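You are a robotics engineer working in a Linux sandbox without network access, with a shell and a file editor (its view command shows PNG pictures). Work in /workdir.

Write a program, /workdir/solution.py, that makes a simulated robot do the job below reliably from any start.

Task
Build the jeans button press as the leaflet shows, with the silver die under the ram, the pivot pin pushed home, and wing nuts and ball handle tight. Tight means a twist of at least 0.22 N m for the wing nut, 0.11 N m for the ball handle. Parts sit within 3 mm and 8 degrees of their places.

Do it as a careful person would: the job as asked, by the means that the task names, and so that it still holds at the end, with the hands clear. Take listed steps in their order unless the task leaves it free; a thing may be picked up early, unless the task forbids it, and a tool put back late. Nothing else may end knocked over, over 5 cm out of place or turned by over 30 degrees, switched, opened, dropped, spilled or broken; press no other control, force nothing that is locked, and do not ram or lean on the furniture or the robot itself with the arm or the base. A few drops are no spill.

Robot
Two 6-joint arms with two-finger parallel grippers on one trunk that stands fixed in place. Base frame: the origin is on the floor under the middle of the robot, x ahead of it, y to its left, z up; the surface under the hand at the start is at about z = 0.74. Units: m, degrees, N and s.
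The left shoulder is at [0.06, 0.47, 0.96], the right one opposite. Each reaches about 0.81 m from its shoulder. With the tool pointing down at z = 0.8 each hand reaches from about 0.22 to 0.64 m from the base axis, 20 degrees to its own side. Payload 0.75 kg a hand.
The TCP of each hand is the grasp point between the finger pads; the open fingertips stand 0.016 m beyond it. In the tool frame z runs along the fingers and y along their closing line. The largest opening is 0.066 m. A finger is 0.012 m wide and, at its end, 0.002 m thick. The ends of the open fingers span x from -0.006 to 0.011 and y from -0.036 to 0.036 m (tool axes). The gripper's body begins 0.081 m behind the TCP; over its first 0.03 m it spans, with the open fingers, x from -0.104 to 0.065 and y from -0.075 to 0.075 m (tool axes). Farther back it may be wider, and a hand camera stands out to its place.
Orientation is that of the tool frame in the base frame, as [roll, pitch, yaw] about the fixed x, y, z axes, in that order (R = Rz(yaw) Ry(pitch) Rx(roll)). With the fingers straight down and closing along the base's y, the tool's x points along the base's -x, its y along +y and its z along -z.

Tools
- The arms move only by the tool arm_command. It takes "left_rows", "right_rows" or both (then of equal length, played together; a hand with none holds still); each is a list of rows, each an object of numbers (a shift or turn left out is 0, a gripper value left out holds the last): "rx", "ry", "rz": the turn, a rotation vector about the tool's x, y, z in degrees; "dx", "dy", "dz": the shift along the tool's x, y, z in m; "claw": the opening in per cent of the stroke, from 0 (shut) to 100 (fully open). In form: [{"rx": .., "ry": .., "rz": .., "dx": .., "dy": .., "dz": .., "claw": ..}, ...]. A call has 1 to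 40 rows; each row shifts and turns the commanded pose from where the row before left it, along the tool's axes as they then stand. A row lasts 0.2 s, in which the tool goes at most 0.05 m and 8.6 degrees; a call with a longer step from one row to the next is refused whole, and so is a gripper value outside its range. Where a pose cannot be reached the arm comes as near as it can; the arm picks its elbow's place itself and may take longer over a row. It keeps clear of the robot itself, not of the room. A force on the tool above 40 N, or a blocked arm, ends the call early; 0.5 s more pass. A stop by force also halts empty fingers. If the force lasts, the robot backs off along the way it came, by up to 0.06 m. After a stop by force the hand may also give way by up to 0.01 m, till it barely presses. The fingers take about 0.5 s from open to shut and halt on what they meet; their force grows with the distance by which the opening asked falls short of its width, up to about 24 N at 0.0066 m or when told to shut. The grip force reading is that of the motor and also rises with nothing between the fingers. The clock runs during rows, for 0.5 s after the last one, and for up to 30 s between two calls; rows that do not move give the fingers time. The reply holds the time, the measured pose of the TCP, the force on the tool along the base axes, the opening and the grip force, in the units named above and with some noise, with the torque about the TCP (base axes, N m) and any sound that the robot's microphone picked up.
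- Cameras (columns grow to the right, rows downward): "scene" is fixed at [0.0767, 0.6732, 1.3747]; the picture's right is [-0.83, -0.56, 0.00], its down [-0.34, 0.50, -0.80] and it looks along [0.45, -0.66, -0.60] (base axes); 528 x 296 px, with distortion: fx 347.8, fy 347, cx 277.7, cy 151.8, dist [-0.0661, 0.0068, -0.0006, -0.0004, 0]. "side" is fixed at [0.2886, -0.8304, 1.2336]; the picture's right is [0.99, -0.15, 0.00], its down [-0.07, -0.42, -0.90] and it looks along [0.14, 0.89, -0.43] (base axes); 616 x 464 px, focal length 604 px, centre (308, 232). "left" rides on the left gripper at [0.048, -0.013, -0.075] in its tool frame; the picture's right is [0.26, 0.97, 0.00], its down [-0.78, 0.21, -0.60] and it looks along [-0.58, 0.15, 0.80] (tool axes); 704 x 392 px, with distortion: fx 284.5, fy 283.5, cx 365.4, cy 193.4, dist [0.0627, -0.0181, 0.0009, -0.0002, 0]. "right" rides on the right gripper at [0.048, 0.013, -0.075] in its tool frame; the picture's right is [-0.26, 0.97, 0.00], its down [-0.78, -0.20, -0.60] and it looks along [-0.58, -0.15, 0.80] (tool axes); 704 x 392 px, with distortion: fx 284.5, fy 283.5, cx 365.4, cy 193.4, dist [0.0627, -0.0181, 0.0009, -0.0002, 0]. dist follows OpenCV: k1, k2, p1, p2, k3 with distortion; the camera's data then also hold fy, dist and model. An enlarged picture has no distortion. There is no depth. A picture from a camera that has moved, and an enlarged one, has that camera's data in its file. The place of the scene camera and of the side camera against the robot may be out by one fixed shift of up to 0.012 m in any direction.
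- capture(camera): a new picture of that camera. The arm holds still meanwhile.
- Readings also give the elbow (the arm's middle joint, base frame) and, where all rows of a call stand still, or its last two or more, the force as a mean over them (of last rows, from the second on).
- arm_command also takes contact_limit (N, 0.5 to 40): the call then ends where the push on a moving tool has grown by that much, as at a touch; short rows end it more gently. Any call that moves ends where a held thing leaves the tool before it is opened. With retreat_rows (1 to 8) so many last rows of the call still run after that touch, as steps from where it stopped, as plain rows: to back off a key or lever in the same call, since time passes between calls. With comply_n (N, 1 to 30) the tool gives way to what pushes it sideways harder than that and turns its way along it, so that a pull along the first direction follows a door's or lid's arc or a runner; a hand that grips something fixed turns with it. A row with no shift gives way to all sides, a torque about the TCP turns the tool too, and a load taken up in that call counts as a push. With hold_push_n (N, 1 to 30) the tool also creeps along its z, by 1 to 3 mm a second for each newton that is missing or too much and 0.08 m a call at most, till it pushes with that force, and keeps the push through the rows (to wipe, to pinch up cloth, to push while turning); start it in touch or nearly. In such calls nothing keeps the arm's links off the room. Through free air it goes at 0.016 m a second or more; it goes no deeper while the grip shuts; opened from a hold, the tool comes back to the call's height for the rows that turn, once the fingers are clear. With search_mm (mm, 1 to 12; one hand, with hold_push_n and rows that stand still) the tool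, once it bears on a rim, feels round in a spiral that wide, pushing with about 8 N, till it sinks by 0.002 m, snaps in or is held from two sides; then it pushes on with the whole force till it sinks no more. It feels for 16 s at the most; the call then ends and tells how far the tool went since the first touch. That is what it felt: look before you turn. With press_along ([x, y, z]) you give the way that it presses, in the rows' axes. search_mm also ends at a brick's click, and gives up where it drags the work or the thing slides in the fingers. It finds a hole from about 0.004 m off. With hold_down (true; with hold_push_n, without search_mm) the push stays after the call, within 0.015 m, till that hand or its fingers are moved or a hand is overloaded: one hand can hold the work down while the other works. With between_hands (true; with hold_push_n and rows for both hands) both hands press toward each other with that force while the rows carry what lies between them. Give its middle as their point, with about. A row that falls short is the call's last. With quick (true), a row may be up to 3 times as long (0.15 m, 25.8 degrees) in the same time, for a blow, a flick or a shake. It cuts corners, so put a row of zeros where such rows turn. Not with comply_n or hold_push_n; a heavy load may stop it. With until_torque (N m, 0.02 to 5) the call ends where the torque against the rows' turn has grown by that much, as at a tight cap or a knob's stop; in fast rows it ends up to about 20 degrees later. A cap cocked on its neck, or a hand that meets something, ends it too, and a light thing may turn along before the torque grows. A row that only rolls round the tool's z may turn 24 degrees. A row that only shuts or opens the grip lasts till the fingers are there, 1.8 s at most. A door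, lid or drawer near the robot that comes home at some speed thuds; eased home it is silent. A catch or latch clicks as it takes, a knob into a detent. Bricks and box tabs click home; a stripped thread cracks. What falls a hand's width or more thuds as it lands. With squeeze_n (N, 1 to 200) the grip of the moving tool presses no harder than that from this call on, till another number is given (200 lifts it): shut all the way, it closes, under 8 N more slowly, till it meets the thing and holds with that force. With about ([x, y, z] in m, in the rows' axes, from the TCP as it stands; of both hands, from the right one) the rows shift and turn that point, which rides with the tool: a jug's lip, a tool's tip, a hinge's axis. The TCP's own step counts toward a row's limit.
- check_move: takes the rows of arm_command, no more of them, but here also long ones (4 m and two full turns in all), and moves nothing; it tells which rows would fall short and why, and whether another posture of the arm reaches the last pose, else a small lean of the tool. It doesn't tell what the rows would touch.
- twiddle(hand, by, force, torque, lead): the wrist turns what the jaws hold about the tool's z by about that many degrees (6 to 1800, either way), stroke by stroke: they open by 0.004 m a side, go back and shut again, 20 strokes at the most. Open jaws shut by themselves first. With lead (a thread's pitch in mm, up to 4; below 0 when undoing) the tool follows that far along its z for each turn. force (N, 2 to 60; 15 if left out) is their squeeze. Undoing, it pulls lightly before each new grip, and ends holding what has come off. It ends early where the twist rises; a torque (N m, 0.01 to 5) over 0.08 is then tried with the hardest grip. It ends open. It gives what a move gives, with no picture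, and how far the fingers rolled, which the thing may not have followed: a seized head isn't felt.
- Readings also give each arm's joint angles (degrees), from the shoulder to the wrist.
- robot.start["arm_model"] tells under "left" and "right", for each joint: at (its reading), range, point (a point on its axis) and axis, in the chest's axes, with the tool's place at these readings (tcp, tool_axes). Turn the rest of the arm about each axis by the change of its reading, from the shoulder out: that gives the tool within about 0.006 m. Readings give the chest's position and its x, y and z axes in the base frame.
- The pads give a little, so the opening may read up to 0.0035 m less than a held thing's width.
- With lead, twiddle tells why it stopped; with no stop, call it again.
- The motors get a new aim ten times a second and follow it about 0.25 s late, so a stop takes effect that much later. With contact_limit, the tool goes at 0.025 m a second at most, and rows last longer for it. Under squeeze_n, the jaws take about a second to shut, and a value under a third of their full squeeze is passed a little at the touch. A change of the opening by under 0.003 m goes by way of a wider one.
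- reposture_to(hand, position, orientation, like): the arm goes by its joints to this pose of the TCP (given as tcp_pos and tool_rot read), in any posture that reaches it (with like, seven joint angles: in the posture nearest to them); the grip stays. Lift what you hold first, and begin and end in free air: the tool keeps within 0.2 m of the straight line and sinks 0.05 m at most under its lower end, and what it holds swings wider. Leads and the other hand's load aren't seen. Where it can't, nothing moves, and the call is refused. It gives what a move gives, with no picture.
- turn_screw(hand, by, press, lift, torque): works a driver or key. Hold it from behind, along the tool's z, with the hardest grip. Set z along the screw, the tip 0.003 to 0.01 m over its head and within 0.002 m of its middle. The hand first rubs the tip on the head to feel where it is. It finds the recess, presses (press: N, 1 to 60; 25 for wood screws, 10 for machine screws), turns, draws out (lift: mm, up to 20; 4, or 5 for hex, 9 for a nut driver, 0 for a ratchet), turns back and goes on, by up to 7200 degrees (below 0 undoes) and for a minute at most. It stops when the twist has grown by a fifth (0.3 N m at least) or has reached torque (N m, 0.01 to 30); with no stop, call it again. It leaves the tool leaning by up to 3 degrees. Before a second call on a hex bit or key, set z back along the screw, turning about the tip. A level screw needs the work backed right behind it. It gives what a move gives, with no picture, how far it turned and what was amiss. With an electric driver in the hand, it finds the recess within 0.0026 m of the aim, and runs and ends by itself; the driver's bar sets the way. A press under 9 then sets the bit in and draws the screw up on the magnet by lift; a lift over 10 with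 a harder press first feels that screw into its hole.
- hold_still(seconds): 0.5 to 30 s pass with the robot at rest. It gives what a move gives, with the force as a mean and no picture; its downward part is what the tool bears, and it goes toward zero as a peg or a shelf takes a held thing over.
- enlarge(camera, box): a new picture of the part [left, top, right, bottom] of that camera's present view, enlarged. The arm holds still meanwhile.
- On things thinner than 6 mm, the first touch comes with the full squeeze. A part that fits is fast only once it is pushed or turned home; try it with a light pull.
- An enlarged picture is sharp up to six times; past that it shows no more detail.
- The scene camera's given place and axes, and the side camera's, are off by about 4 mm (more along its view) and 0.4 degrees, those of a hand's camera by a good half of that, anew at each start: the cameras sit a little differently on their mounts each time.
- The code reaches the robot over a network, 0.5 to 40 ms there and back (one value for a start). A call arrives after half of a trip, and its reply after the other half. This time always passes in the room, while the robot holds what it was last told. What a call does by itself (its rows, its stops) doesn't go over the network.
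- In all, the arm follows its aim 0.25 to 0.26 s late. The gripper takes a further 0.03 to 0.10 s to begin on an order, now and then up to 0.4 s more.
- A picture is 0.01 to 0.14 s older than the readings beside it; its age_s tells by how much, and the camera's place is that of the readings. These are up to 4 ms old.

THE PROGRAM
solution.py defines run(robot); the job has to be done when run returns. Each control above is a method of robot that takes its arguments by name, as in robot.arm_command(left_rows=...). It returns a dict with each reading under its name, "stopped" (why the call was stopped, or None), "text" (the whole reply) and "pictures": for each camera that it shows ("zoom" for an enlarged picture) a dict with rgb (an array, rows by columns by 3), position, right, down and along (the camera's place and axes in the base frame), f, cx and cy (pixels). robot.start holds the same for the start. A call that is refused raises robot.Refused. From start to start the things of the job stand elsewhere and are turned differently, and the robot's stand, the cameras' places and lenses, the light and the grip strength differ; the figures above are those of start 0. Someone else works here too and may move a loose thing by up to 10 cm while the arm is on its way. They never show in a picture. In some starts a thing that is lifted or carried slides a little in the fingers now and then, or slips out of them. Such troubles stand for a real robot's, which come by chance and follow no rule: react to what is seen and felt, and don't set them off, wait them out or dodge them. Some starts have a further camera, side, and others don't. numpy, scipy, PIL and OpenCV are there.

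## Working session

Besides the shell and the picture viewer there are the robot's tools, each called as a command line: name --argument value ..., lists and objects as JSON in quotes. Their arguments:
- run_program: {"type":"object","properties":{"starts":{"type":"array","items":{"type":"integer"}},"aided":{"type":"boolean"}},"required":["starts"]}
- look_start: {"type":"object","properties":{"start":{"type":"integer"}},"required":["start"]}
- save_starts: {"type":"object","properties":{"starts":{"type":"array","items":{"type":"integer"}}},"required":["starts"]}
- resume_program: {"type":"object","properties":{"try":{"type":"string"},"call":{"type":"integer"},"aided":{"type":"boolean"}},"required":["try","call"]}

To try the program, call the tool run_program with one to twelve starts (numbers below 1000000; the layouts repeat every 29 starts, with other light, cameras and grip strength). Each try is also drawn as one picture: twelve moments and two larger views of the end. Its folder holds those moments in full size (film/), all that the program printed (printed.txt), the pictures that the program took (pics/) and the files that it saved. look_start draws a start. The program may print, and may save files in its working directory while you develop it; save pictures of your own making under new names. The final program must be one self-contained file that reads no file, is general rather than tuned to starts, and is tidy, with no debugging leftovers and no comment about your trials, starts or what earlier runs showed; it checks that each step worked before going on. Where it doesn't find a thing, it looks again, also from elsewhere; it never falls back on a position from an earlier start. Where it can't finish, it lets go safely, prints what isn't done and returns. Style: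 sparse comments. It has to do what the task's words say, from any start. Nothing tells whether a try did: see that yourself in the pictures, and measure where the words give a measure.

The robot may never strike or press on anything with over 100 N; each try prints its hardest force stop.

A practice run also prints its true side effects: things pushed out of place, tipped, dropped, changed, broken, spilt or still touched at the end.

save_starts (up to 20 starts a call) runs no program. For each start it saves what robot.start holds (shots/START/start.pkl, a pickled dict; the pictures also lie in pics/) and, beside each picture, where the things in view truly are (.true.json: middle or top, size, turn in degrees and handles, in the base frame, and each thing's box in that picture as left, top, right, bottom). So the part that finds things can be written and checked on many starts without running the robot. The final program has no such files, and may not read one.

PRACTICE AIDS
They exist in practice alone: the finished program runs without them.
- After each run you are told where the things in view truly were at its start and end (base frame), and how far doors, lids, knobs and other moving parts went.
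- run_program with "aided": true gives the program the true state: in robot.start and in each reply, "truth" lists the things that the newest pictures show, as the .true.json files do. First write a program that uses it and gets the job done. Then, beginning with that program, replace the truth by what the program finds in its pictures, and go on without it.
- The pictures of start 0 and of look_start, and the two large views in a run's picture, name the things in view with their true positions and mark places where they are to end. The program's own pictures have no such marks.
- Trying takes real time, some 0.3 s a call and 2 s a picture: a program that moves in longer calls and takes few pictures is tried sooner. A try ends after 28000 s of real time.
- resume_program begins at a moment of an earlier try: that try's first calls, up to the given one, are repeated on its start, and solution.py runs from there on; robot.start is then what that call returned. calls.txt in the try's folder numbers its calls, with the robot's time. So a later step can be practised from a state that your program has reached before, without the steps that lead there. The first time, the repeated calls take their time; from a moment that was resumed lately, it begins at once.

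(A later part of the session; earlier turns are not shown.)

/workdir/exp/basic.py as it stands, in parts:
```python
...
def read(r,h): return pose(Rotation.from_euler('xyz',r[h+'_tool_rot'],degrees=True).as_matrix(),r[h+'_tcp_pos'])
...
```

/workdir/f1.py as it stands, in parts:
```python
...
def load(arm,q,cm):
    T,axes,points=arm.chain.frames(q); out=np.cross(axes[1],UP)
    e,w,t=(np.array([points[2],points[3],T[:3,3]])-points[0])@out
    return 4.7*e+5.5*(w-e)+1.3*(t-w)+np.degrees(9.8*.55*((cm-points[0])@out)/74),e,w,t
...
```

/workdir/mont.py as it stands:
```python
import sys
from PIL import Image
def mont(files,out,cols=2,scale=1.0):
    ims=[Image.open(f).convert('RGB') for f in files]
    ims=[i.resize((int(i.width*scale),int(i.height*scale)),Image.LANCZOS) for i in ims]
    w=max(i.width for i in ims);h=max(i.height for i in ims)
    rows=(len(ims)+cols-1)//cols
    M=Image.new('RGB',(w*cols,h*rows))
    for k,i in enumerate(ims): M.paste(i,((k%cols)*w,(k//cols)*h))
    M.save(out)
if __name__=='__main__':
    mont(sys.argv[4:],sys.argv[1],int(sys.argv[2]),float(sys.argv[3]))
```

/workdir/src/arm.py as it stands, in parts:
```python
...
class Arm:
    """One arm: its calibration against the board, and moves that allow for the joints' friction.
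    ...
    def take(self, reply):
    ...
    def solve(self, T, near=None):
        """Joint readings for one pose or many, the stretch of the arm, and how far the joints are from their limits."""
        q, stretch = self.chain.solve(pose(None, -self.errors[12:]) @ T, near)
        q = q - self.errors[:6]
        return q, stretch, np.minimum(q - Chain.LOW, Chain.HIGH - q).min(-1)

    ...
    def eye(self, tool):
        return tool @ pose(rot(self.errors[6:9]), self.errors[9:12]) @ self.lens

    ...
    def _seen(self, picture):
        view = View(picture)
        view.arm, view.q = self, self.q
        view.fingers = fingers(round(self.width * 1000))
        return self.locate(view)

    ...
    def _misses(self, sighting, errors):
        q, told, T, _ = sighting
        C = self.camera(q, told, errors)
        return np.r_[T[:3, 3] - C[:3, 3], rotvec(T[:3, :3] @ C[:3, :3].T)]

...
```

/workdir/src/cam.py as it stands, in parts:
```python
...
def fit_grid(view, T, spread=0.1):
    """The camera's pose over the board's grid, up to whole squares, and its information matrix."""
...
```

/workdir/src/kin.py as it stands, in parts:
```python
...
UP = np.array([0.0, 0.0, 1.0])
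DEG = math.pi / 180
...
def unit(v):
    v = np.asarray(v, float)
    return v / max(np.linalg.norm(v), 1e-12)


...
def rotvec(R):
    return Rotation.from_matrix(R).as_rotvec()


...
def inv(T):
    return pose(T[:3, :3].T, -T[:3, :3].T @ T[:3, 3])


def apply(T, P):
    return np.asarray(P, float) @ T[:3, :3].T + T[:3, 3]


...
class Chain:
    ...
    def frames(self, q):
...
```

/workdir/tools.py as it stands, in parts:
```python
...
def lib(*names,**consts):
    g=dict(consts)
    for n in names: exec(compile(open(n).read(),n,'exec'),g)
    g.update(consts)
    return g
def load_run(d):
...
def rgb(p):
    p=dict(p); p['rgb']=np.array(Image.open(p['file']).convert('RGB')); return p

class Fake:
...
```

```bash
cd /workdir; cat > sec.py <<'E'
"""sec.py run k [maxlines] [regex to drop]: the notes of step k"""
import sys,re
L=open(f'runs/{sys.argv[1]}/notes.txt').read().split('\n')
idx=[i for i,l in enumerate(L) if '=====' in l]+[len(L)]
want=sys.argv[2]; n=int(sys.argv[3]) if len(sys.argv)>3 else 200
drop=sys.argv[4] if len(sys.argv)>4 else 'reach|checkpoint'
name,_,which=want.partition('#')
hits=[j for j,i in enumerate(idx[:-1]) if name in L[i]]
j=hits[int(which or 0)]
out=[l for l in L[idx[j]:idx[j+1]] if l.startswith('[') and not re.search(drop,l)]
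out=out[:n] if n>0 else out[n:]
for l in out: print(re.sub(r'\s+',' ',l).replace('[ ','[').replace(' ]',']')[:int(sys.argv[5]) if len(sys.argv)>5 else 260])
E
python sec.py 034_start12 'nut#0' 40; echo; python sec.py 034_start4 'nut#0' 30
```

```text
[317] ===== wing nut 363
[317] plan wing nut left ((0, 0, 12.5), (1, 0, 0)) 20 1 0.105 True
[317] go left 4 [-29.4 28.6 102.6 18.7 58.1 52.2]
[320] fit wing nut [0.5 0.1 0.] [-0. -0. 0.1] 0.704 238
[326] width 33 of 33.6 off [-0.1 0. -0.8]
[328] gauge wing nut [-0.1 -0.3 -0.] [0.4 -0.7 0.5] 0.497 111
[328] go left 2 [-27.8 27.8 100.4 -12.8 32.5 -158.6]
[331] gauge wing nut [-0.1 -0. -0.] [0.1 0.6 -0.6] 0.714 3
[333] aim [3.3 0.2 -0.7] [0.1 0.1 0.1] 0.348 453
[333] aim base [-0.4 -0. -0.2] [0. 0. -0.] 0.212 320
[354] probe 3.2/8.0T 1.1/9.5 1.8/8.0T 1.2/6.9T 0.6/6.7 0.9/5.7T 0.9/5.3T 1.6/5.4T 0.3/4.5 0.3/4.3 1.3/1.0 1.6/-0.2 1.6/-0.2 1.6/-0.2 1.6/-0.2W 1.5/-0.2W 1.5/-0.3W 1.3/-0.4W 1.2/-0.5W 1.2/-0.5W 1.2/-0.5 met [-1.6 -0.1 0.] turn [-0.4 -0.5 0.9]
[357] gauge wing nut [-0.7 -0.2 0.5] [0.8 1.8 -1.3] 0.651 3
[359] aim [-4.8 3.7 1.1] [0.4 0.5 2.6] 0.362 430
[359] aim base [-0.4 -0.5 0.1] [-0. 0.1 -0.6] 0.463 343
[379] probe 2.2/8.4T 0.8/9.0 1.0/8.3 1.6/7.6T 0.5/6.5 0.3/5.7 0.4/3.9 0.4/3.8 0.1/2.6 1.4/-0.2 1.4/-0.2 1.4/-0.3 1.2/-0.3W 1.2/-0.3W 1.1/-0.3W 1.0/-0.5W 1.0/-0.4W 0.5/-0.7W 0.6/-0.6 met [-1.5 0.1 0.] turn [-0.6 -0.7 0.2]
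[379] start thread 102
[381] let go [0.7 -0.4 -0.]
[383] fit wing nut [-1.6 0.3 -0.5] [-0. 0.3 0.8] 0.677 237
[383] TRUE wing nut [-85.6 -0.2 27.] yaw 214 tilt 0 | base [477. 133. 765.] -88
[383] orbit left 24 -1 150 1.01
[383] go left 1 [-29.3 22.4 106.9 -6.2 27.4 4.8]
[387] aim [-2. 1.1 0.2] [0.3 -0.3 -1.9] 0.382 480
[387] aim base [-0. -0.1 -0.] [0.2 -0.1 0.] 0.671 479
[388] watch [-0.7 0.1 -0.5] off [-2.3 0.4 4.6] spin 2.37 0.634 202 1
[394] watch [-0.3 0. -0.3] off [-2.6 0.4 4.3] spin -179 0.585 193 12
[398] stroke 0 from 16.5 by 134 width 12.7 3 twist 0.03 (0.07) friction 0.08 miss [-4.5 -0.9 -3.9] skew [0.3 -0. 0.3]
[400] watch [5.5 -0. -0.9] off [3. 0.4 3.4] spin 27.5 0.69 206 12
[400] TRUE wing nut [-85.6 -0.2 27.] yaw 108 tilt 0 | base [477. 133. 765.] -88
[402] watch [-4.6 -1.2 -0.4] off [-1.6 -0.8 3.] spin -1.49 0.594 197 12
[406] stroke 1 from 0 by 150 width 13.5 13.5 twist 0.07 (0.07) friction 0.05 miss [-3.1 -0.4 1.8] skew [4.6 1.2 0.4]
[408] watch [4.8 0.7 -0.2] off [3.2 -0.2 2.8] spin -11.4 0.692 197 1
[408] TRUE wing nut [-84.6 -0.2 26.] yaw -53 tilt 0 | base [477. 133. 765.] -88
[410] watch [-4.8 -1.2 -0.2] off [-1.6 -1.4 2.6] spin 180 0.548 210 12
[414] stroke 2 from 0 by 150 width 19.8 13.5 twist 0.02 (0.04) friction 0.07 miss [-4.1 -0.7 1.] skew [4.8 1.2 0.2]
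[416] watch [5.2 0.7 -0.3] off [3.6 -0.7 2.3] spin 149 0.677 199 12
[416] TRUE wing nut [-85.6 0.8 26.] yaw 126 tilt 0 | base [477. 132. 765.] -88
[418] watch [-4.8 -1.3 -0.1] off [-1.3 -1.9 2.2] spin 179 0.568 207 12
[425] stroke 3 from 0 by 150 width 13.5 13.5 twist 0.05 (0.04) friction 0.05 miss [-2.5 0.1 0.8] skew [4.8 1.3 0.1]
[427] watch [5.3 0.8 -0.5] off [4. -1.1 1.7] spin 153 0.693 195 12
[427] TRUE wing nut [-84.6 0.8 25.] yaw -52 tilt 0 | base [477. 132. 765.] -88

[176] ===== wing nut 261
[176] plan wing nut right ((0, 0, 12.5), (1, 0, 0)) 40 1 2.94 True
[176] go right 1 [-2.7 23.6 126.7 67.4 41.5 44.9]
[179] fit wing nut [1.4 -0.6 0.1] [0.1 -0. -0.4] 0.65 229
[187] width 33.1 of 33.6 off [-0. 0.4 0.3]
[189] gauge wing nut [0.4 -0. -0.] [-0.4 0.8 -0.5] 0.759 3
[189] go right 3 [56.6 48.2 71.1 -50.2 47.4 -97.]
[192] gauge wing nut [-0. -0. -0.] [-0.2 -0.5 0.2] 0.719 3
[194] aim [-0.6 -0.8 0.7] [0.3 0.5 -0.2] 0.829 384
[194] aim base [-0.2 0. 0.1] [0. 0. -0.1] 0.981 376
[215] probe 3.2/7.1T 1.2/6.7T 0.7/7.2 1.0/6.0T 0.4/4.1 1.7/2.1T 0.6/3.2 0.5/1.6 0.2/0.7 0.3/0.4 0.2/-1.0 0.3/-1.1 0.3/-1.1 0.3/-1.1W 0.3/-1.1W 0.1/-1.1W 0.6/-1.4W 0.1/-1.1W 0.4/-1.3W 0.5/-1.3 met [0.2 0.3 -0.] turn [0.3 0. -0.1]
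[215] start thread 24
[217] let go [-0.6 1. -0.9]
[219] fit wing nut [-0.4 0.6 0.] [-0. -0.6 0.1] 0.705 228
[219] TRUE wing nut [-85. 0. 27.] yaw -24 tilt 0 | base [479. -120. 765.] -90
[219] orbit left 37 -1 90 1.34
[219] go right 3 [-14.6 -34.2 122.4 -2.6 92.6 -0.1]
[220] go left 1 [-61.2 55.2 51.4 38.5 53.6 -69.]
[224] aim [-3.5 -2.3 -1.1] [0.2 0.5 0.1] 0.584 659
[224] aim base [0. -0. -0.1] [0.1 -0. 0.1] 0.943 534
[225] watch [0.2 -0.5 0.3] off [-0.1 0.1 6.] spin -1.4 0.626 216 1
[231] watch [-0.3 -0.1 0.4] off [-0.4 0.1 6.3] spin -0.49 0.66 211 1
[233] stroke 0 from 0 by 90 width 19.5 18.3 twist 0.02 (0.07) friction 0.08 miss [-3.8 -5.1 -0.8] skew [0.3 0.1 -0.4]
[235] watch [0.9 -1.1 -0.1] off [0.5 -1. 6.3] spin 131 0.229 193 12
[235] FAILED 3 ):
```

```bash
cd /workdir && for s in 0 1 2 3 4 6 10 12; do echo "#### $s"; grep -E "=====|FAILED|=== stag|^<run_path>|orbit|start thread" runs/034_start$s/notes.txt | sed -E 's/\s+/ /g; s/<run_path>.//; s/FAILED ([0-9]+).*/FAILED \1/' | cut -c1-70 | tr '\n' ';' | sed 's/=====/\n/g' | cut -c1-330 | grep -v "^ [a-z ]* [0-9.e+]*;\[[0-9]*\] $"; echo; done
```

```text
#### 0
[44] === staging wing nut;[67] 
 wing nut 275;[258] start thread 66;[262] orbit left 30 -1 108 0.713;[506] 
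 wing nut 833;[715] FAILED 4;Setback: the wing nut does not go in;[719] 
 pin 1.3e+03;[1046] FAILED 11;Setback: the pin is not home;[1049] 
 ball 1.38e+03;[1098] start thread 54;[1102] orbit left 30 -1 156 0.721;

#### 1
[44] === staging lever;[67] 
 wing nut 256;[245] start thread 78;[249] orbit left 37 -1 90 1.54;[820] FAILED 3;Setback: the wing nut does not get tight;[823] 
 wing nut 1.23e+03;[827] FAILED 4;Setback: the wing nut is not where it was;[830] 
 ball 1.68e+03;[1287] start thread 54;[1291] orbit left 45 -1 108 1.3;

#### 2
[44] 
 wing nut 223;[200] start thread 78;[204] orbit left 18 -1 114 1.25;[221] orbit left 30 -1 126 1.31;[282] FAILED 3;Halted: stopped in row 1 (left hand): the held thing left the tool; th;[285] 
 wing nut 444;[320] FAILED 4;Halted: stopped (right hand): the force on the tool passed its limit a;[324] 
 ball 878;[686] start thread 18;[690] orbit left 45 -1 156 1.15;[696] FAILED 12; self.enter(part, seat, orbit, start);Setback: the ball is not on its stud;

#### 3
[44] 
 washer 187;[176] FAILED 1;Setback: missed the washer;[179] 
 washer 211;[190] FAILED 2;Setback: missed the washer;[193] 
 wing nut 231;[226] start thread 66;[230] orbit left 24 -1 144 0.298;[418] 
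 wing nut 708;[638] FAILED 4;Setback: the wing nut does not go in;[642] 
 pin 1.22e+03;[1008] FAILED 11;Setback: the pin is not home;[1011] 
 ball 1.3e+03;[1039] start thread 96;[1041] FAILED 12;Halted: out of reach;

#### 4
[44] === staging lever;[66] 
 wing nut 261;[215] start thread 24;[219] orbit left 37 -1 90 1.34;[235] FAILED 3;Setback: the wing nut is not on its stud;[238] 
 wing nut 353;[272] start thread 66;[276] orbit right 30 1 114 0.655;[403] FAILED 4;Halted: stopped in row 1 (right hand): the held thing left the tool; t;[406] 
 spring 768;[513] FAILED 8;Setback: the spring is not where it was;[516] 
 ram 786;[519] FAILED 9;

#### 6
[44] 
 washer 214;[160] FAILED 2;Halted: stopped in row 23 (right hand): the held thing left the tool; ;[164] 
 wing nut 253;[220] start thread 54;[224] orbit left 30 -1 108 0.986;[435] 
 wing nut 793;[596] FAILED 4;Halted: stopped (right hand): the held thing left the tool; the comman;[600] 
 silver die 939;[604] FAILED 5;Setback: the silver die is not where it was;[607] 
 pin 1.24e+03;[929] FAILED 11;Setback: the pin is not home;[932] 
 ball 1.32e+03;[983] start thread 60;[987] orbit left 37 -1 150 0.979;[992] FAILED 12; self.enter(part, seat, orbit, start);Setback: the ball is not on its stud;

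#### 10
[44] 
 wing nut 340;[271] start thread 84;[275] orbit left 18 -1 120 0.773;[300] orbit left 30 -1 120 0.702;[473] orbit left 30 -1 126 1.26;[478] FAILED 3; self.enter(part, seat, orbit, start);Setback: the wing nut is not on its stud;[481] 
 wing nut 759;[525] start thread 54;[529] orbit right 30 1 72 0.685;[556] orbit right 24 1 72 1.57;[614] orbit right 30 1 72 0.685;[631] orbit right 24 1 72 1.57;[688] orbit right 30 1 72 0.685;[706] orbit right 24 1 72 1.57;[752] orbit right 30 1 72 0.685;[772] orbit right 24 1 72 1.57;[844] orbit right 30 1 72 0.685;[861] orbi
 spring 2.07e+03;[1579] FAILED 8;Halted: stopped in row 16 (left hand): the force on the tool passed it;[1583] 
 ram 2.18e+03;[1599] FAILED 9;Halted: stopped in row 15 (left hand): the force on the tool passed it;

#### 12
[44] 
 wing nut 363;[379] start thread 102;[383] orbit left 24 -1 150 1.01;[532] FAILED 3;Setback: the wing nut is not on its stud;[535] 
 wing nut 807;[572] start thread 54;[576] orbit right 37 -1 84 1.31;[581] FAILED 4; self.enter(part, seat, orbit, start);Setback: the wing nut is not on its stud;[584] 
 lever 1.08e+03;[771] FAILED 10;Setback: the lever is not where it was;
```

```bash
cd /workdir && cat > g1.py <<'E'
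"""grid fits of all hand pictures of the runs -> tmp/g1_<run>.pkl"""
from tools import *
g=lib('src/kin.py','src/cam.py','src/shapes.py','src/fit.py','src/arm.py'); globals().update(g)
for run in sys.argv[1:]:
    d='runs/'+run; log,out=load_run(d); S=pickle.load(open(d+'/state_survey.pkl','rb'))
    start=S['start']; arms={}
    for dd in S['arms']:
        a=Arm(Fake(start),dd['side']); a.__dict__.update(dd); arms[a.side]=a
    states={n:r for n,name,kw,r in log if 'left_tcp_pos' in r}; ns=sorted(states)
    R=[]
    for o in out:
        if o['cam'] not in arms: continue
        a=arms[o['cam']]; a.take(o['state'])
        zoomf=o['pic']['f']
        if zoomf>700: continue
        v=a._seen(rgb(o['pic'])); f=fit_grid(v,v.T,0.03)
        if f is None: continue
        T,H=f; T=T.copy(); T[:2,3]-=np.round((T[:2,3]-v.T[:2,3])/.02)*.02
        hist=[]
        for n in [n for n in ns if n<=o['n']][-12:]:
            a.take(states[n]); hist.append(a.q)
        R.append(dict(n=o['n'],side=a.side,q=v.q,told=v.told,T=T,H=H,pred=v.T,hist=np.array(hist),zoom=o['zoom'],width=o['state'][a.side+'_gripper_width']))
    pickle.dump((R,S['arms'],start),open(f'tmp/g1_{run}.pkl','wb')); print(run,len(R),flush=True)
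E
python g1.py 034_start12 034_start0 034_start1 034_start3 & python g1.py 034_start10 034_start4 034_start6 034_start2; wait
cat > g2.py <<'E'
from tools import *
g=lib('src/kin.py','src/cam.py','src/shapes.py','src/fit.py','src/arm.py'); globals().update(g)
np.set_printoptions(precision=1,suppress=True,linewidth=200)
R,arms,start=pickle.load(open(f'tmp/g1_{sys.argv[1]}.pkl','rb'))
for d in arms: print(d['side'],np.degrees(d['errors'][:9]),d['errors'][9:]*1e3)
for r in R:
    if r['n']<45: continue
    C=np.linalg.inv(r['H']); sd=np.sqrt(np.diag(C))
    print(r['n'],r['side'][0],np.round(np.degrees(r['q'])).astype(int),(r['T'][:3,3]-r['pred'][:3,3])*1e3,np.degrees(rotvec(r['T'][:3,:3]@r['pred'][:3,:3].T)),'sd %.2f %.2f'%(sd[:3].max()*1e3,np.degrees(sd[3:].max())))
E
python g2.py 034_start12 | head -50
```

```text
034_start12 43
034_start0 87
034_start10 65
034_start4 44
034_start1 97
034_start3 49
034_start6 55
034_start2 49
left [-0.9  0.1  0.1  2.8  0.5  1.5 -0.  -0.1  0.1] [ -1.8   1.   -2.5  11.5 -12.   -2. ]
right [ 0.2 -0.1 -0.4  0.   0.6  3.9 -0.1 -0.1  0.4] [ -1.4  -1.7   1.8   9.9 -11.3   2.1]
47 r [  38   12   99   -8   62 -128] [-0.1  3.3  0.7] [-0.9  0.1  0.2] sd 0.74 0.14
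55 r [  37   18   96   -7   58 -129] [-0.1 -1.2 -1.6] [0.2 0.1 0.2] sd 0.29 0.06
58 r [ 36  33  72  10  73 100] [ 0.1 -0.9 -1. ] [0.  0.1 0. ] sd 0.40 0.09
71 r [35 32 67  9 80 98] [-0.  -1.7 -0.9] [ 0.2  0.1 -0. ] sd 0.42 0.09
236 l [ -28   33   90  -10   48 -146] [-0.9  1.2  0.2] [-0.1 -0.1  0. ] sd 0.11 0.03
266 l [-52  50  64  27  52 109] [-0.2  0.9 -1. ] [ 0.  -0.1  0.1] sd 0.16 0.04
294 l [-52  49  65  27  52 109] [-0.4  0.7 -0.7] [ 0.  -0.1  0.1] sd 0.15 0.04
332 l [ -28   28  100  -13   33 -158] [-0.7  0.6  0. ] [-0.  -0.2  0.1] sd 0.12 0.03
358 l [ -28   28  100  -13   33 -157] [-0.7  0.8  0. ] [-0.  -0.2  0.1] sd 0.12 0.03
386 l [-29  22 107  -6  27   5] [ 1.8 -1.7  2.1] [0.4 0.2 0.3] sd 0.35 0.10
553 r [ 45  54  61  38  36 -61] [-2.6 -1.2 -1.5] [-0.1 -0.  -0. ] sd 0.23 0.08
554 r [ 45  54  61  38  36 -61] [-2.4 -1.6 -1.2] [-0.1  0.1  0.1] sd 0.36 0.07
579 r [ 39  56  52  38  53 -74] [-1.8 -1.4 -1.6] [-0.2  0.  -0. ] sd 0.21 0.06
601 l [-52  35 104  76  42  56] [-0.7  2.4 -0.8] [ 0.  -0.2  0.2] sd 0.14 0.05
632 l [-45  28 103  23  38 111] [-2.3  2.1 -1. ] [-0.2 -0.1  0.2] sd 0.13 0.05
667 l [-50  37  87  20  47 107] [-2.2  1.7 -0.8] [-0.  -0.1  0.2] sd 0.11 0.04
699 l [ -36   35   64   -3   80 -153] [-2.9  2.8  0.3] [-0.3 -0.   0. ] sd 0.26 0.05
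737 l [-27  30  60 -23  86 -99] [-2.5  1.5  0.2] [-0.2 -0.1 -0. ] sd 0.45 0.07
771 l [-28  53  53  -3  65 -91] [-1.6  4.2  0.3] [-0.3 -0.2 -0. ] sd 0.09 0.03
```

```bash
cd /workdir && cat > g3.py <<'E'
from tools import *
g=lib('src/kin.py','src/cam.py','src/shapes.py','src/fit.py','src/arm.py'); globals().update(g)
np.set_printoptions(precision=2,suppress=True,linewidth=200)
sets=[]
for s in (0,1,2,3,4,6,10):
    R,arms,start=pickle.load(open(f'tmp/g1_034_start{s}.pkl','rb'))
    for d in arms:
        a=Arm(Fake(start),d['side']); a.__dict__.update(d); rows=[]
        for r in R:
            if r['side']!=a.side: continue
            C=6*np.linalg.inv(r['H']+np.eye(6))+np.diag([.0003]*3+[.06*DEG]*3)**2
            if np.sqrt(np.diag(C)[:3].max())>.0012: continue
            if rows and np.abs(rows[-1]['q']-r['q']).max()<.05 and r['n']>45: continue
            sg=(r['q'],r['told'],r['T'],C); m=a._misses(sg,a.errors)
            if np.abs(m[:3]).max()>.008: continue
            J=np.column_stack([m-a._misses(sg,a.errors+e*1e-5) for e in np.eye(15)])*1e5
            T,axes,pts=a.chain.frames(r['q']); cam=r['pred'][:3,3]-a.errors[12:]
            masses=[(1.0,(pts[1]+pts[2])/2,1),(.7,(pts[2]+pts[3])/2,3),(.75,apply(T,(-.01,0,-.11)),5)]
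            tau=np.array([sum(np.cross(p-pts[j],-UP*9.8*mm)@axes[j] for mm,p,k in masses if k>=j or k==5) for j in range(6)])
            h=r['hist']; dirn=np.zeros(6)
            for j in range(6):
                dq=h[-1,j]-h[::-1,j]; big=np.flatnonzero(np.abs(dq)>.01); dirn[j]=np.sign(dq[big[0]]) if len(big) else 0
            F={}
            for j in range(6):
                F[f'flex{j}']=J[:,j]*tau[j]; F[f'sign{j}']=J[:,j]*np.tanh(tau[j]/.05); F[f'dir{j}']=J[:,j]*dirn[j]
                F[f'sin{j}']=J[:,j]*np.sin(r['q'][j]); F[f'cos{j}']=J[:,j]*np.cos(r['q'][j]); F[f'gain{j}']=J[:,j]*r['q'][j]
            rotabout=lambda ax,p:np.r_[np.cross(ax,cam-p),ax]
            for j in range(6):
                if j<5 and abs(axes[j]@axes[j+1])<.5:
                    nrm=np.cross(axes[j],axes[j+1]); F[f'twist{j}']=rotabout(nrm,pts[j+1]); F[f'off{j}']=np.r_[nrm,0,0,0]
                F[f'along{j}']=np.r_[axes[j],0,0,0]
            F['upper']=np.r_[unit(pts[2]-pts[1]),0,0,0]; F['tiltx']=rotabout(np.array([1.,0,0]),pts[0]); F['tilty']=rotabout(np.array([0,1.,0]),pts[0])
            F['focal']=np.r_[r['pred'][:3,2]*(cam[2]-.746)/-r['pred'][2,2],0,0,0]
            L=np.linalg.cholesky(np.linalg.inv(C)).T
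            rows.append(dict(q=r['q'],n=r['n'],m=L@m,J=L@J,F={k:L@v for k,v in F.items()},raw=m,L=L,tau=tau))
        sets.append((s,a.side,rows,a))
def fit(rows,names,a):
    A=np.array([np.column_stack([r['J']]+[r['F'][k] for k in names]) for r in rows]); y=np.array([r['m'] for r in rows]); w=np.ones(len(y))
    P=np.diag(np.r_[Arm.SPREAD,np.full(len(names),.02)]**-2)
    for it in range(4):
        x=np.linalg.solve(np.einsum('n,nij,nik->jk',w,A,A)+P,np.einsum('n,nij,ni->j',w,A,y)); e=np.sum((y-A@x)**2,1); w=1/(1+e/30)
    return np.sum(30*np.log(1+e/30)),x,y-A@x
if __name__=='__main__':
    print([(s,sd[0],len(rows)) for s,sd,rows,a in sets]); N=sum(len(r[2]) for r in sets)
    print('as calibrated',sum(np.sum(30*np.log(1+np.array([r['m']@r['m'] for r in rows])/30)) for _,_,rows,a in sets)/N)
    names=[]; cur=sum(fit(rows,names,a)[0] for _,_,rows,a in sets); print('refit',cur/N)
    for step in range(6):
        sc=sorted((sum(fit(rows,names+[k],a)[0] for _,_,rows,a in sets),k) for k in sets[0][2][0]['F'] if k not in names)
        print([(k,round(v/N,2)) for v,k in sc[:6]]); names.append(sc[0][1])
    for s,sd,rows,a in sets: print(s,sd,np.degrees(fit(rows,names,a)[1][15:]))
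E
python g3.py
```

```text
[(0, 'l', 47), (0, 'r', 21), (1, 'l', 16), (1, 'r', 26), (2, 'l', 22), (2, 'r', 18), (3, 'l', 22), (3, 'r', 14), (4, 'l', 10), (4, 'r', 25), (6, 'l', 22), (6, 'r', 18), (10, 'l', 19), (10, 'r', 39)]
as calibrated 11.820331944898747
refit 5.634433382094415
[('tilty', np.float64(3.73)), ('tiltx', np.float64(4.29)), ('along4', np.float64(5.01)), ('twist0', np.float64(5.11)), ('along1', np.float64(5.4)), ('along2', np.float64(5.4))]
[('tiltx', np.float64(3.56)), ('off0', np.float64(3.59)), ('upper', np.float64(3.6)), ('cos0', np.float64(3.62)), ('focal', np.float64(3.63)), ('along3', np.float64(3.63))]
[('off0', np.float64(3.36)), ('upper', np.float64(3.42)), ('cos0', np.float64(3.43)), ('gain0', np.float64(3.43)), ('sin0', np.float64(3.44)), ('along3', np.float64(3.45))]
[('gain1', np.float64(3.24)), ('sin1', np.float64(3.24)), ('cos1', np.float64(3.25)), ('flex1', np.float64(3.25)), ('focal', np.float64(3.25)), ('upper', np.float64(3.27))]
[('focal', np.float64(3.15)), ('sign4', np.float64(3.17)), ('sin4', np.float64(3.18)), ('flex4', np.float64(3.18)), ('gain4', np.float64(3.18)), ('flex3', np.float64(3.18))]
[('sign4', np.float64(3.08)), ('flex3', np.float64(3.09)), ('flex4', np.float64(3.09)), ('sin3', np.float64(3.1)), ('gain3', np.float64(3.1)), ('sign3', np.float64(3.1))]
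0 left [ 0.06  0.05  0.09 -0.07 -0.1  -0.06]
0 right [ 0.15 -0.05 -0.01 -0.01  0.02 -0.  ]
1 left [-0.07  0.04  0.1  -0.01 -0.01 -0.17]
1 right [-0.35 -0.   -0.02  0.06  0.05 -0.01]
2 left [ 0.28  0.29  0.23 -0.12  0.03 -0.01]
2 right [ 0.26  0.04  0.07 -0.03 -0.03 -0.02]
3 left [ 0.07  0.16  0.2  -0.13  0.03 -0.02]
3 right [-0.05 -0.15  0.05 -0.11  0.09  0.09]
4 left [-0.8  -0.26  0.02 -0.06  0.08 -0.18]
4 right [-0.04  0.19 -0.01  0.01  0.01 -0.01]
6 left [ 0.47  0.36  0.15 -0.14  0.03 -0.11]
6 right [-0.5   0.06  0.    0.11  0.17  0.04]
10 left [-0.35  0.37  0.15 -0.18 -0.   -0.03]
10 right [-0.19 -0.21  0.1  -0.13 -0.01 -0.03]
```

```bash
cd /workdir && python sec.py 034_start12 'nut#0' -28 'reach|checkpoint' 170; echo; python sec.py 034_start2 'nut#0' -16 'reach|checkpoint' 170; echo;  python sec.py 034_start4 'nut#1' -10 'reach|checkpoint' 170; echo;  python sec.py 034_start6 'nut#1' -12 'reach|checkpoint' 170
```

```text
[466] watch [5.1 0.7 -0.4] off [4.3 -4.4 -0.1] spin 149 0.704 192 12
[466] TRUE wing nut [-85.8 -0.6 23.] yaw -51 tilt 0 | base [477. 128. 765.] -89
[468] watch [-4.7 -1.4 -0.1] off [-0.4 -5.7 -0.2] spin 180 0.536 183 12
[473] stroke 8 from 0 by 150 width 13.5 13.5 twist 0.05 (0.07) friction 0.05 miss [-2. -0.2 0.3] skew [4.7 1.4 0.1]
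[475] watch [4.9 0.9 -0.3] off [4.5 -4.9 -0.5] spin 151 0.693 190 12
[475] TRUE wing nut [-84.8 -0.6 23.] yaw 129 tilt 0 | base [477. 128. 765.] -89
[477] watch [-5. -1.1 -0.4] off [-0.5 -6. -0.9] spin 180 0.525 184 12
[483] stroke 9 from 0 by 150 width 13.5 13.5 twist 0.02 (0.03) friction 0.05 miss [-3.1 -0.4 1.] skew [5. 1.1 0.4]
[485] watch [5.2 -0.1 -0.3] off [4.7 -6.1 -1.2] spin 148 0.702 188 12
[485] TRUE wing nut [-84.8 -0.6 22.] yaw -53 tilt 0 | base [477. 127. 765.] -89
[487] watch [-5. -1.2 0.] off [-0.3 -7.3 -1.2] spin 179 0.563 183 12
[493] stroke 10 from 0 by 150 width 13.5 13.5 twist 0.01 (0.02) friction 0.05 miss [-1.9 -0.5 1.1] skew [5. 1.2 -0.]
[495] watch [4.2 1. -0.5] off [3.9 -6.3 -1.7] spin 152 0.667 188 12
[495] TRUE wing nut [-85.8 -0.6 22.] yaw 128 tilt 0 | base [477. 126. 765.] -89
[497] watch [-4.3 -1.5 -0.1] off [-0.5 -7.8 -1.8] spin 180 0.521 183 12
[502] >> arm_command stopped in row 13 (left hand): the torque grew by the amount asked; the commanded pose is now the measured one stopped in row 13 (left hand): the tor
[503] stroke 11 from 0 by 145 width 13.8 15 twist 1.00 (0.15) friction 0.05 miss [-2.1 -0.8 1.1] skew [4.3 1.5 0.1]
[505] watch [5.8 1.2 -0.3] off [5.3 -6.6 -2.1] spin 158 0.639 194 12
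[505] TRUE wing nut [-85.8 0.4 21.] yaw -39 tilt 0 | base [478. 126. 765.] -89
[507] watch [-3.7 -1.4 -0.4] off [1.6 -8. -2.5] spin -179 0.573 186 12
[521] twists 0.24 0.28 0.24 0.20 0.20 0.20 0.21 0.17 0.08
[521] stroke 12 firm from 0 by 27 width 21.3 11 twist 0.08 (0.10) friction 0.05 miss [0.1 -4.9 2.2] skew [3.7 1.4 0.4]
[523] watch [4.7 -0.3 0.5] off [6.3 -8.3 -2.] spin 20.1 0.6 201 12
[523] TRUE wing nut [-85.2 -0.4 21.] yaw -44 tilt 0 | base [481. 125. 765.] -91
[525] watch [-0.3 -0.9 -0.1] off [6. -9.3 -2.1] spin -0.322 0.525 197 12
[530] stroke 13 from 0 by 150 width 25.3 0 twist 0.17 (0.17) friction 0.05 miss [-3.6 -13.3 0.4] skew [0.3 0.9 0.1]
[532] watch [0.9 -2.8 0.3] off [6.9 -12. -1.8] spin 132 0.083 186 12
[532] FAILED 3 ):

[256] TRUE wing nut [-85. 0. 26.] yaw 151 tilt 0 | base [480. 30. 765.] -90
[258] watch [-0.5 -0.3 0.2] off [0.6 -0.5 5.] spin -1 0.613 212 12
[262] stroke 4 from 0 by 126 width 13.9 13.6 twist 0.06 (0.09) friction 0.08 miss [0.7 1.9 1.9] skew [0.5 0.3 -0.2]
[264] watch [0.8 0.4 -0.3] off [1.4 -0.1 4.7] spin 139 0.729 195 12
[264] TRUE wing nut [-85. 0. 25.] yaw -16 tilt 0 | base [480. 30. 765.] -90
[266] watch [-0.4 -0.3 0.6] off [1. -0.4 5.3] spin -1.62 0.656 214 1
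[269] stroke 5 from 0 by 126 width 33 32.8 twist 0.06 (0.10) friction 0.07 miss [0.1 1.2 2.5] skew [0.4 0.3 -0.6]
[271] watch [1.1 0.6 -0.8] off [2. 0.2 4.5] spin -3.8 0.649 215 1
[271] TRUE wing nut [-85. 0. 25.] yaw 214 tilt 0 | base [481. 30. 765.] -90
[273] watch [-2.1 -0.1 -0.8] off [-0. 0.1 3.7] spin 2.82 0.633 190 1
[276] stroke 6 from 32.4 by 93.6 width 13.4 13.4 twist 0.08 (0.12) friction 0.07 miss [-0.8 1.9 0.8] skew [2.1 0.1 0.8]
[278] watch [1.9 -0.2 0.2] off [1.9 -0.1 3.9] spin 28.4 0.708 205 12
[278] TRUE wing nut [-85. 0. 25.] yaw 150 tilt 0 | base [481. 30. 765.] -90
[280] watch [-0.1 -0.4 0.6] off [1.7 -0.5 4.6] spin 179 0.589 211 12
[282] >> arm_command stopped in row 1 (left hand): the held thing left the tool; the commanded pose is now the measured one stopped in row 1 (left hand): the held thing l
[282] FAILED 3 ^^^^^^^^^^^^^^^^^^^^^^^^^^^^^^^^^^^^^^^^^^^^^^^^^^^^^^^^^^^

[384] TRUE wing nut [84.8 -0.4 25.] yaw -24 tilt 0 | base [482. -121. 765.] -91
[386] watch [0.3 -0.6 0.2] off [-1. -0.5 3.5] spin 0.773 0.58 232 12
[396] twists 0.07 0.02 0.11 0.05 0.02 -0.00 0.04 -0.01 0.01
[396] stroke 11 firm from 89.6 by 27 width 12.5 12.5 twist -0.01 (0.05) friction 0.03 miss [1. -0.2 0.6] skew [-0.3 0.6 -0.2]
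[398] watch [-0.4 0.7 -0.] off [-1.5 0.2 3.5] spin 0.822 0.609 234 12
[398] TRUE wing nut [-85.2 0.6 27.] yaw 232 tilt 0 | base [482. -121. 765.] -91
[398] TRUE wing nut [84.8 -0.4 25.] yaw -49 tilt 0 | base [482. -121. 765.] -91
[400] watch [0.7 -0.2 -0.1] off [-0.7 -0. 3.3] spin 0.0191 0.628 238 1
[403] >> arm_command stopped in row 1 (right hand): the held thing left the tool; the commanded pose is now the measured one stopped in row 1 (right hand): the held thing
[403] FAILED 4 ^^^^^^^^^^^^^^^^^^^^^^^^^^^^^^^^^^^^^^^^^^^^^^^^^^^^^^^^^^

[531] aim base [-0. -0. -0.] [0. -0. 0.] 0.894 383
[558] probe 2.4/7.8T 0.6/10.9 1.8/10.4T 1.0/8.7 1.1/7.5T 1.6/7.1T 1.2/4.6T 1.4/3.4T 1.1/4.6T 0.8/3.8T 0.1/3.6 0.7/3.1T 0.9/2.4T 1.0/2.4T 1.0/2.4T 0.8/2.3T 0.8/2.3T 0.8/2.
[561] gauge wing nut [-0.4 0.1 1.1] [-0.8 1.7 0.5] 0.629 3
[563] aim [-3.2 -1.8 0.2] [0. 0. -0.8] 0.818 481
[563] aim base [-0. 0. 0.] [0. -0. -0.] 0.898 360
[582] probe 2.6/7.5T 0.9/11.1 2.4/10.9T 1.2/6.8T 1.8/5.2T 0.8/5.5T 0.6/4.2 1.3/3.4T 0.5/1.6 0.7/1.5 0.7/1.5T 0.7/1.4 0.7/1.3W 0.6/1.3W 0.5/1.3W 0.6/1.3W 0.5/1.4W 0.5/1.3W
[585] gauge wing nut [0.4 -0.1 0.9] [-0.8 1. 0.9] 0.633 3
[587] aim [-0.7 -0.6 -0.2] [-0. -0. -0.2] 0.845 461
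[587] aim base [0. 0. -0.] [0. -0. 0.1] 0.976 351
[596] >> reposture_to stopped (right hand): the held thing left the tool; the commanded pose is now the measured one stopped (right hand): the held thing left the tool; t
[596] FAILED 4 tolist(), like=like.tolist(),
[598] go right 1 [-19.2 -32.8 121.5 1.5 90.3 0.2]
```

```bash
cd /workdir && python sec.py 034_start0 'nut#1' 22 'reach|checkpoint' 250; echo; python sec.py 034_start3 'nut#1' 18 'reach|checkpoint' 250; echo; python sec.py 034_start6 'nut#1' 14 'reach|checkpoint' 250
```

```text
[506] ===== wing nut 833
[506] plan wing nut right ((0, 0, 12.5), (1, 0, 0)) 20 1 0.119 True
[506] go left 1 [15.3 -34.2 122.9 1.2 92.1 0.2]
[507] go right 2 [55.6 42.4 76.9 -7.9 77.2 -30.4]
[510] fit wing nut [1.7 1.1 0.1] [-0. -0.1 -0.3] 0.772 238
[520] width 33 of 33.6 off [0.5 -0.4 1.2]
[522] gauge wing nut [0.7 -0.2 0.] [0.7 -0.5 -0.] 0.754 3
[522] go right 4 [31.1 46.1 67. 25.2 62.4 96.5]
[524] gauge wing nut [-0. 0. -0.] [0.4 -0.1 -0.] 0.718 3
[526] aim [-1.5 3.3 0.4] [-0.1 0.4 1.] 0.884 529
[526] aim base [-0.2 0.1 0.2] [-0.1 -0.2 -0.1] 0.923 475
[545] probe 2.6/6.1T 0.8/5.1T 1.6/5.3T 0.3/4.7 0.6/3.1T 0.5/2.7 0.4/1.2 0.4/1.0 0.4/0.9 0.1/0.2 0.1/0.2 0.1/0.2 0.2/0.2W 0.2/0.2W 0.3/0.2W 0.1/0.1W 0.1/0.2W 0.0/0.1W 0.2/-0.0 met [-0. -0.1 0.] turn [0.1 -0.2 0.8]
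[548] gauge wing nut [0.1 0.1 0.1] [-0.3 0.1 0.] 0.768 3
[550] aim [-1.3 -0.3 0.1] [-0.1 -0. -0.3] 0.903 493
[550] aim base [0. -0. -0.1] [0. -0. 0.1] 0.992 400
[565] probe 3.2/9.8T 0.8/7.9 0.7/5.0 0.7/3.3T 0.2/1.3 0.3/0.1 0.4/0.1 0.5/0.0 0.5/0.0W 0.4/0.1W 0.3/0.1W 0.5/0.0W 0.4/0.1W 0.5/0.0W 0.6/-0.1 met [0.3 0.4 -0.] turn [-0.4 -0.6 1.1]
[568] gauge wing nut [-0. 0. 0.] [-0.3 -0.2 0.] 0.751 3
[570] aim [-0.8 -0.1 0.2] [-0.1 0. -0.3] 0.9 496
[570] aim base [0. -0. -0.1] [0.1 -0. 0.1] 0.987 397
[592] probe 3.1/8.2T 0.5/8.1 0.4/7.8 1.3/6.6T 0.8/5.7T 0.8/5.6T 0.4/4.7 0.4/4.5 0.3/3.0 0.3/2.5 0.4/1.6 0.5/1.5 0.1/0.1 0.1/0.1 0.1/0.1 0.1/0.1W 0.1/0.1W 0.2/0.0W 0.3/-0.1W 0.2/0.0W 0.2/-0.1W 0.3/-0.1 met [-0. 0.1 -0.] turn [-0.4 -0.7 0.8]
[595] gauge wing nut [0.1 -0. 0.] [-0.2 -0.1 -0.] 0.778 3
[597] aim [-0.8 -0.3 0.1] [-0.1 0.1 -0.3] 0.918 495

[418] ===== wing nut 708
[418] plan wing nut right ((0, 0, 12.5), (1, 0, 0)) 40 -1 1.06 True
[418] go left 1 [19.2 -34.9 122.4 1. 91.6 2.6]
[419] go right 1 [39.7 27.8 118.2 -78. 29.1 120.6]
[422] fit wing nut [-3. 1.1 -0.6] [0.1 0. 2.7] 0.613 216
[429] width 32.9 of 33.6 off [-0.3 -0.5 0.4]
[431] gauge wing nut [-1.3 0.3 0.2] [0.1 -0.7 -0.4] 0.643 3
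[431] go right 2 [43.2 51.7 62.4 38.6 34.5 -57.2]
[433] gauge wing nut [0.1 -0. 0.1] [-0.4 0.1 -0.2] 0.617 3
[435] aim [0.7 -0. -0.5] [-0.1 -0.3 -3.3] 0.806 322
[435] aim base [0.1 -0. -0.2] [0.1 0.2 0.2] 0.855 424
[462] probe 3.5/8.4T 1.6/6.5T 0.9/7.2 1.9/7.9T 1.2/6.0T 1.0/6.2T 1.8/3.7T 0.5/5.1 0.8/4.2T 0.9/3.6T 1.5/2.4T 0.7/2.8T 0.4/3.0 1.1/3.2T 0.8/1.5T 0.8/1.5T 0.7/1.5T 0.7/1.5 0.8/1.5 0.8/1.5 0.7/1.5W 0.4/1.5W 0.6/1.7W 0.5/1.4W 0.5/1.5W 0.4/1.4W 0.5/1.3 me
[465] gauge wing nut [0.8 -0.2 0.3] [-0.1 -0.2 -0.4] 0.561 111
[467] aim [0.6 -0.3 0.5] [0. -0.1 -0.] 0.865 338
[467] aim base [0.1 -0. -0.] [0. 0. 0.2] 0.864 452
[484] probe 3.8/9.0T 1.9/4.8T 0.7/4.6 0.5/3.5 0.5/2.1 0.5/2.1 0.6/2.0 1.0/0.8 1.0/0.8 1.0/0.8 1.2/0.8W 0.9/0.8W 0.7/0.8W 1.1/0.6W 0.8/0.7W 0.7/0.6W 0.8/0.5 met [1.1 0.5 -0.] turn [-0.8 -2.1 0.5]
[487] gauge wing nut [0.8 -0. 0.3] [0.3 -0.2 -0.9] 0.562 111
[489] aim [0.4 0.2 0.] [-0. -0. 0.2] 0.871 334

[435] ===== wing nut 793
[435] plan wing nut right ((0, 0, 12.5), (1, 0, 0)) 50 1 2.09 True
[435] go left 1 [14.2 -33.2 122.4 -3.3 90.7 -6.1]
[436] go right 1 [22.7 30.5 126.5 53. -33.5 158.9]
[439] fit wing nut [-2.5 1.3 -0.3] [-0. 0. -0.3] 0.602 224
[445] width 33.1 of 33.6 off [0. -0.4 0.2]
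[447] gauge wing nut [0.4 0.1 0.9] [-0.3 0.8 0.1] 0.712 3
[447] go right 2 [26.8 54.2 64.1 61.3 52.7 82.5]
[449] gauge wing nut [-0.2 -0. 0.3] [0.1 0. -0.3] 0.631 3
[451] aim [0.6 -0.5 -1.8] [-0. 0.8 1.] 0.744 471
[451] aim base [-0.8 0. -0.3] [-0. -0. -0.4] 0.871 400
[469] probe 2.5/8.5T 1.8/8.0T 0.4/7.6 1.0/6.2T 0.8/5.9T 1.6/4.1T 0.7/4.3T 1.2/5.7T 0.4/1.4 0.4/1.3 0.5/1.3 0.5/1.3W 0.5/1.3W 0.5/1.3W 0.7/1.3W 0.7/1.3W 0.6/1.2W 0.8/1.3 met [0. 0.6 -0.] turn [-0.8 -0.2 -0.6]
[472] gauge wing nut [-0.1 0. 0.6] [0.2 -0.1 -1.] 0.62 3
[474] aim [-2.5 -1.1 -0.] [-0. 0.1 -0.6] 0.845 450
```

```bash
cd /workdir && cat > pk.py <<'E'
"""pk.py cols scale run:n,n ... : the pictures of these calls -> tmp/m.png"""
from tools import *
from mont import mont
files=[]
for spec in sys.argv[3:]:
    run,ns=spec.split(':'); log,out=load_run('runs/'+run)
    for n in map(int,ns.split(',')): files.append(min(out,key=lambda o:abs(o['n']-n))['pic']['file'])
mont(files,'tmp/m.png',int(sys.argv[1]),float(sys.argv[2]))
E
python pk.py 2 0.85 034_start0:525,526 034_start3:434,435 034_start6:450,451
```

```text
(no output)
```

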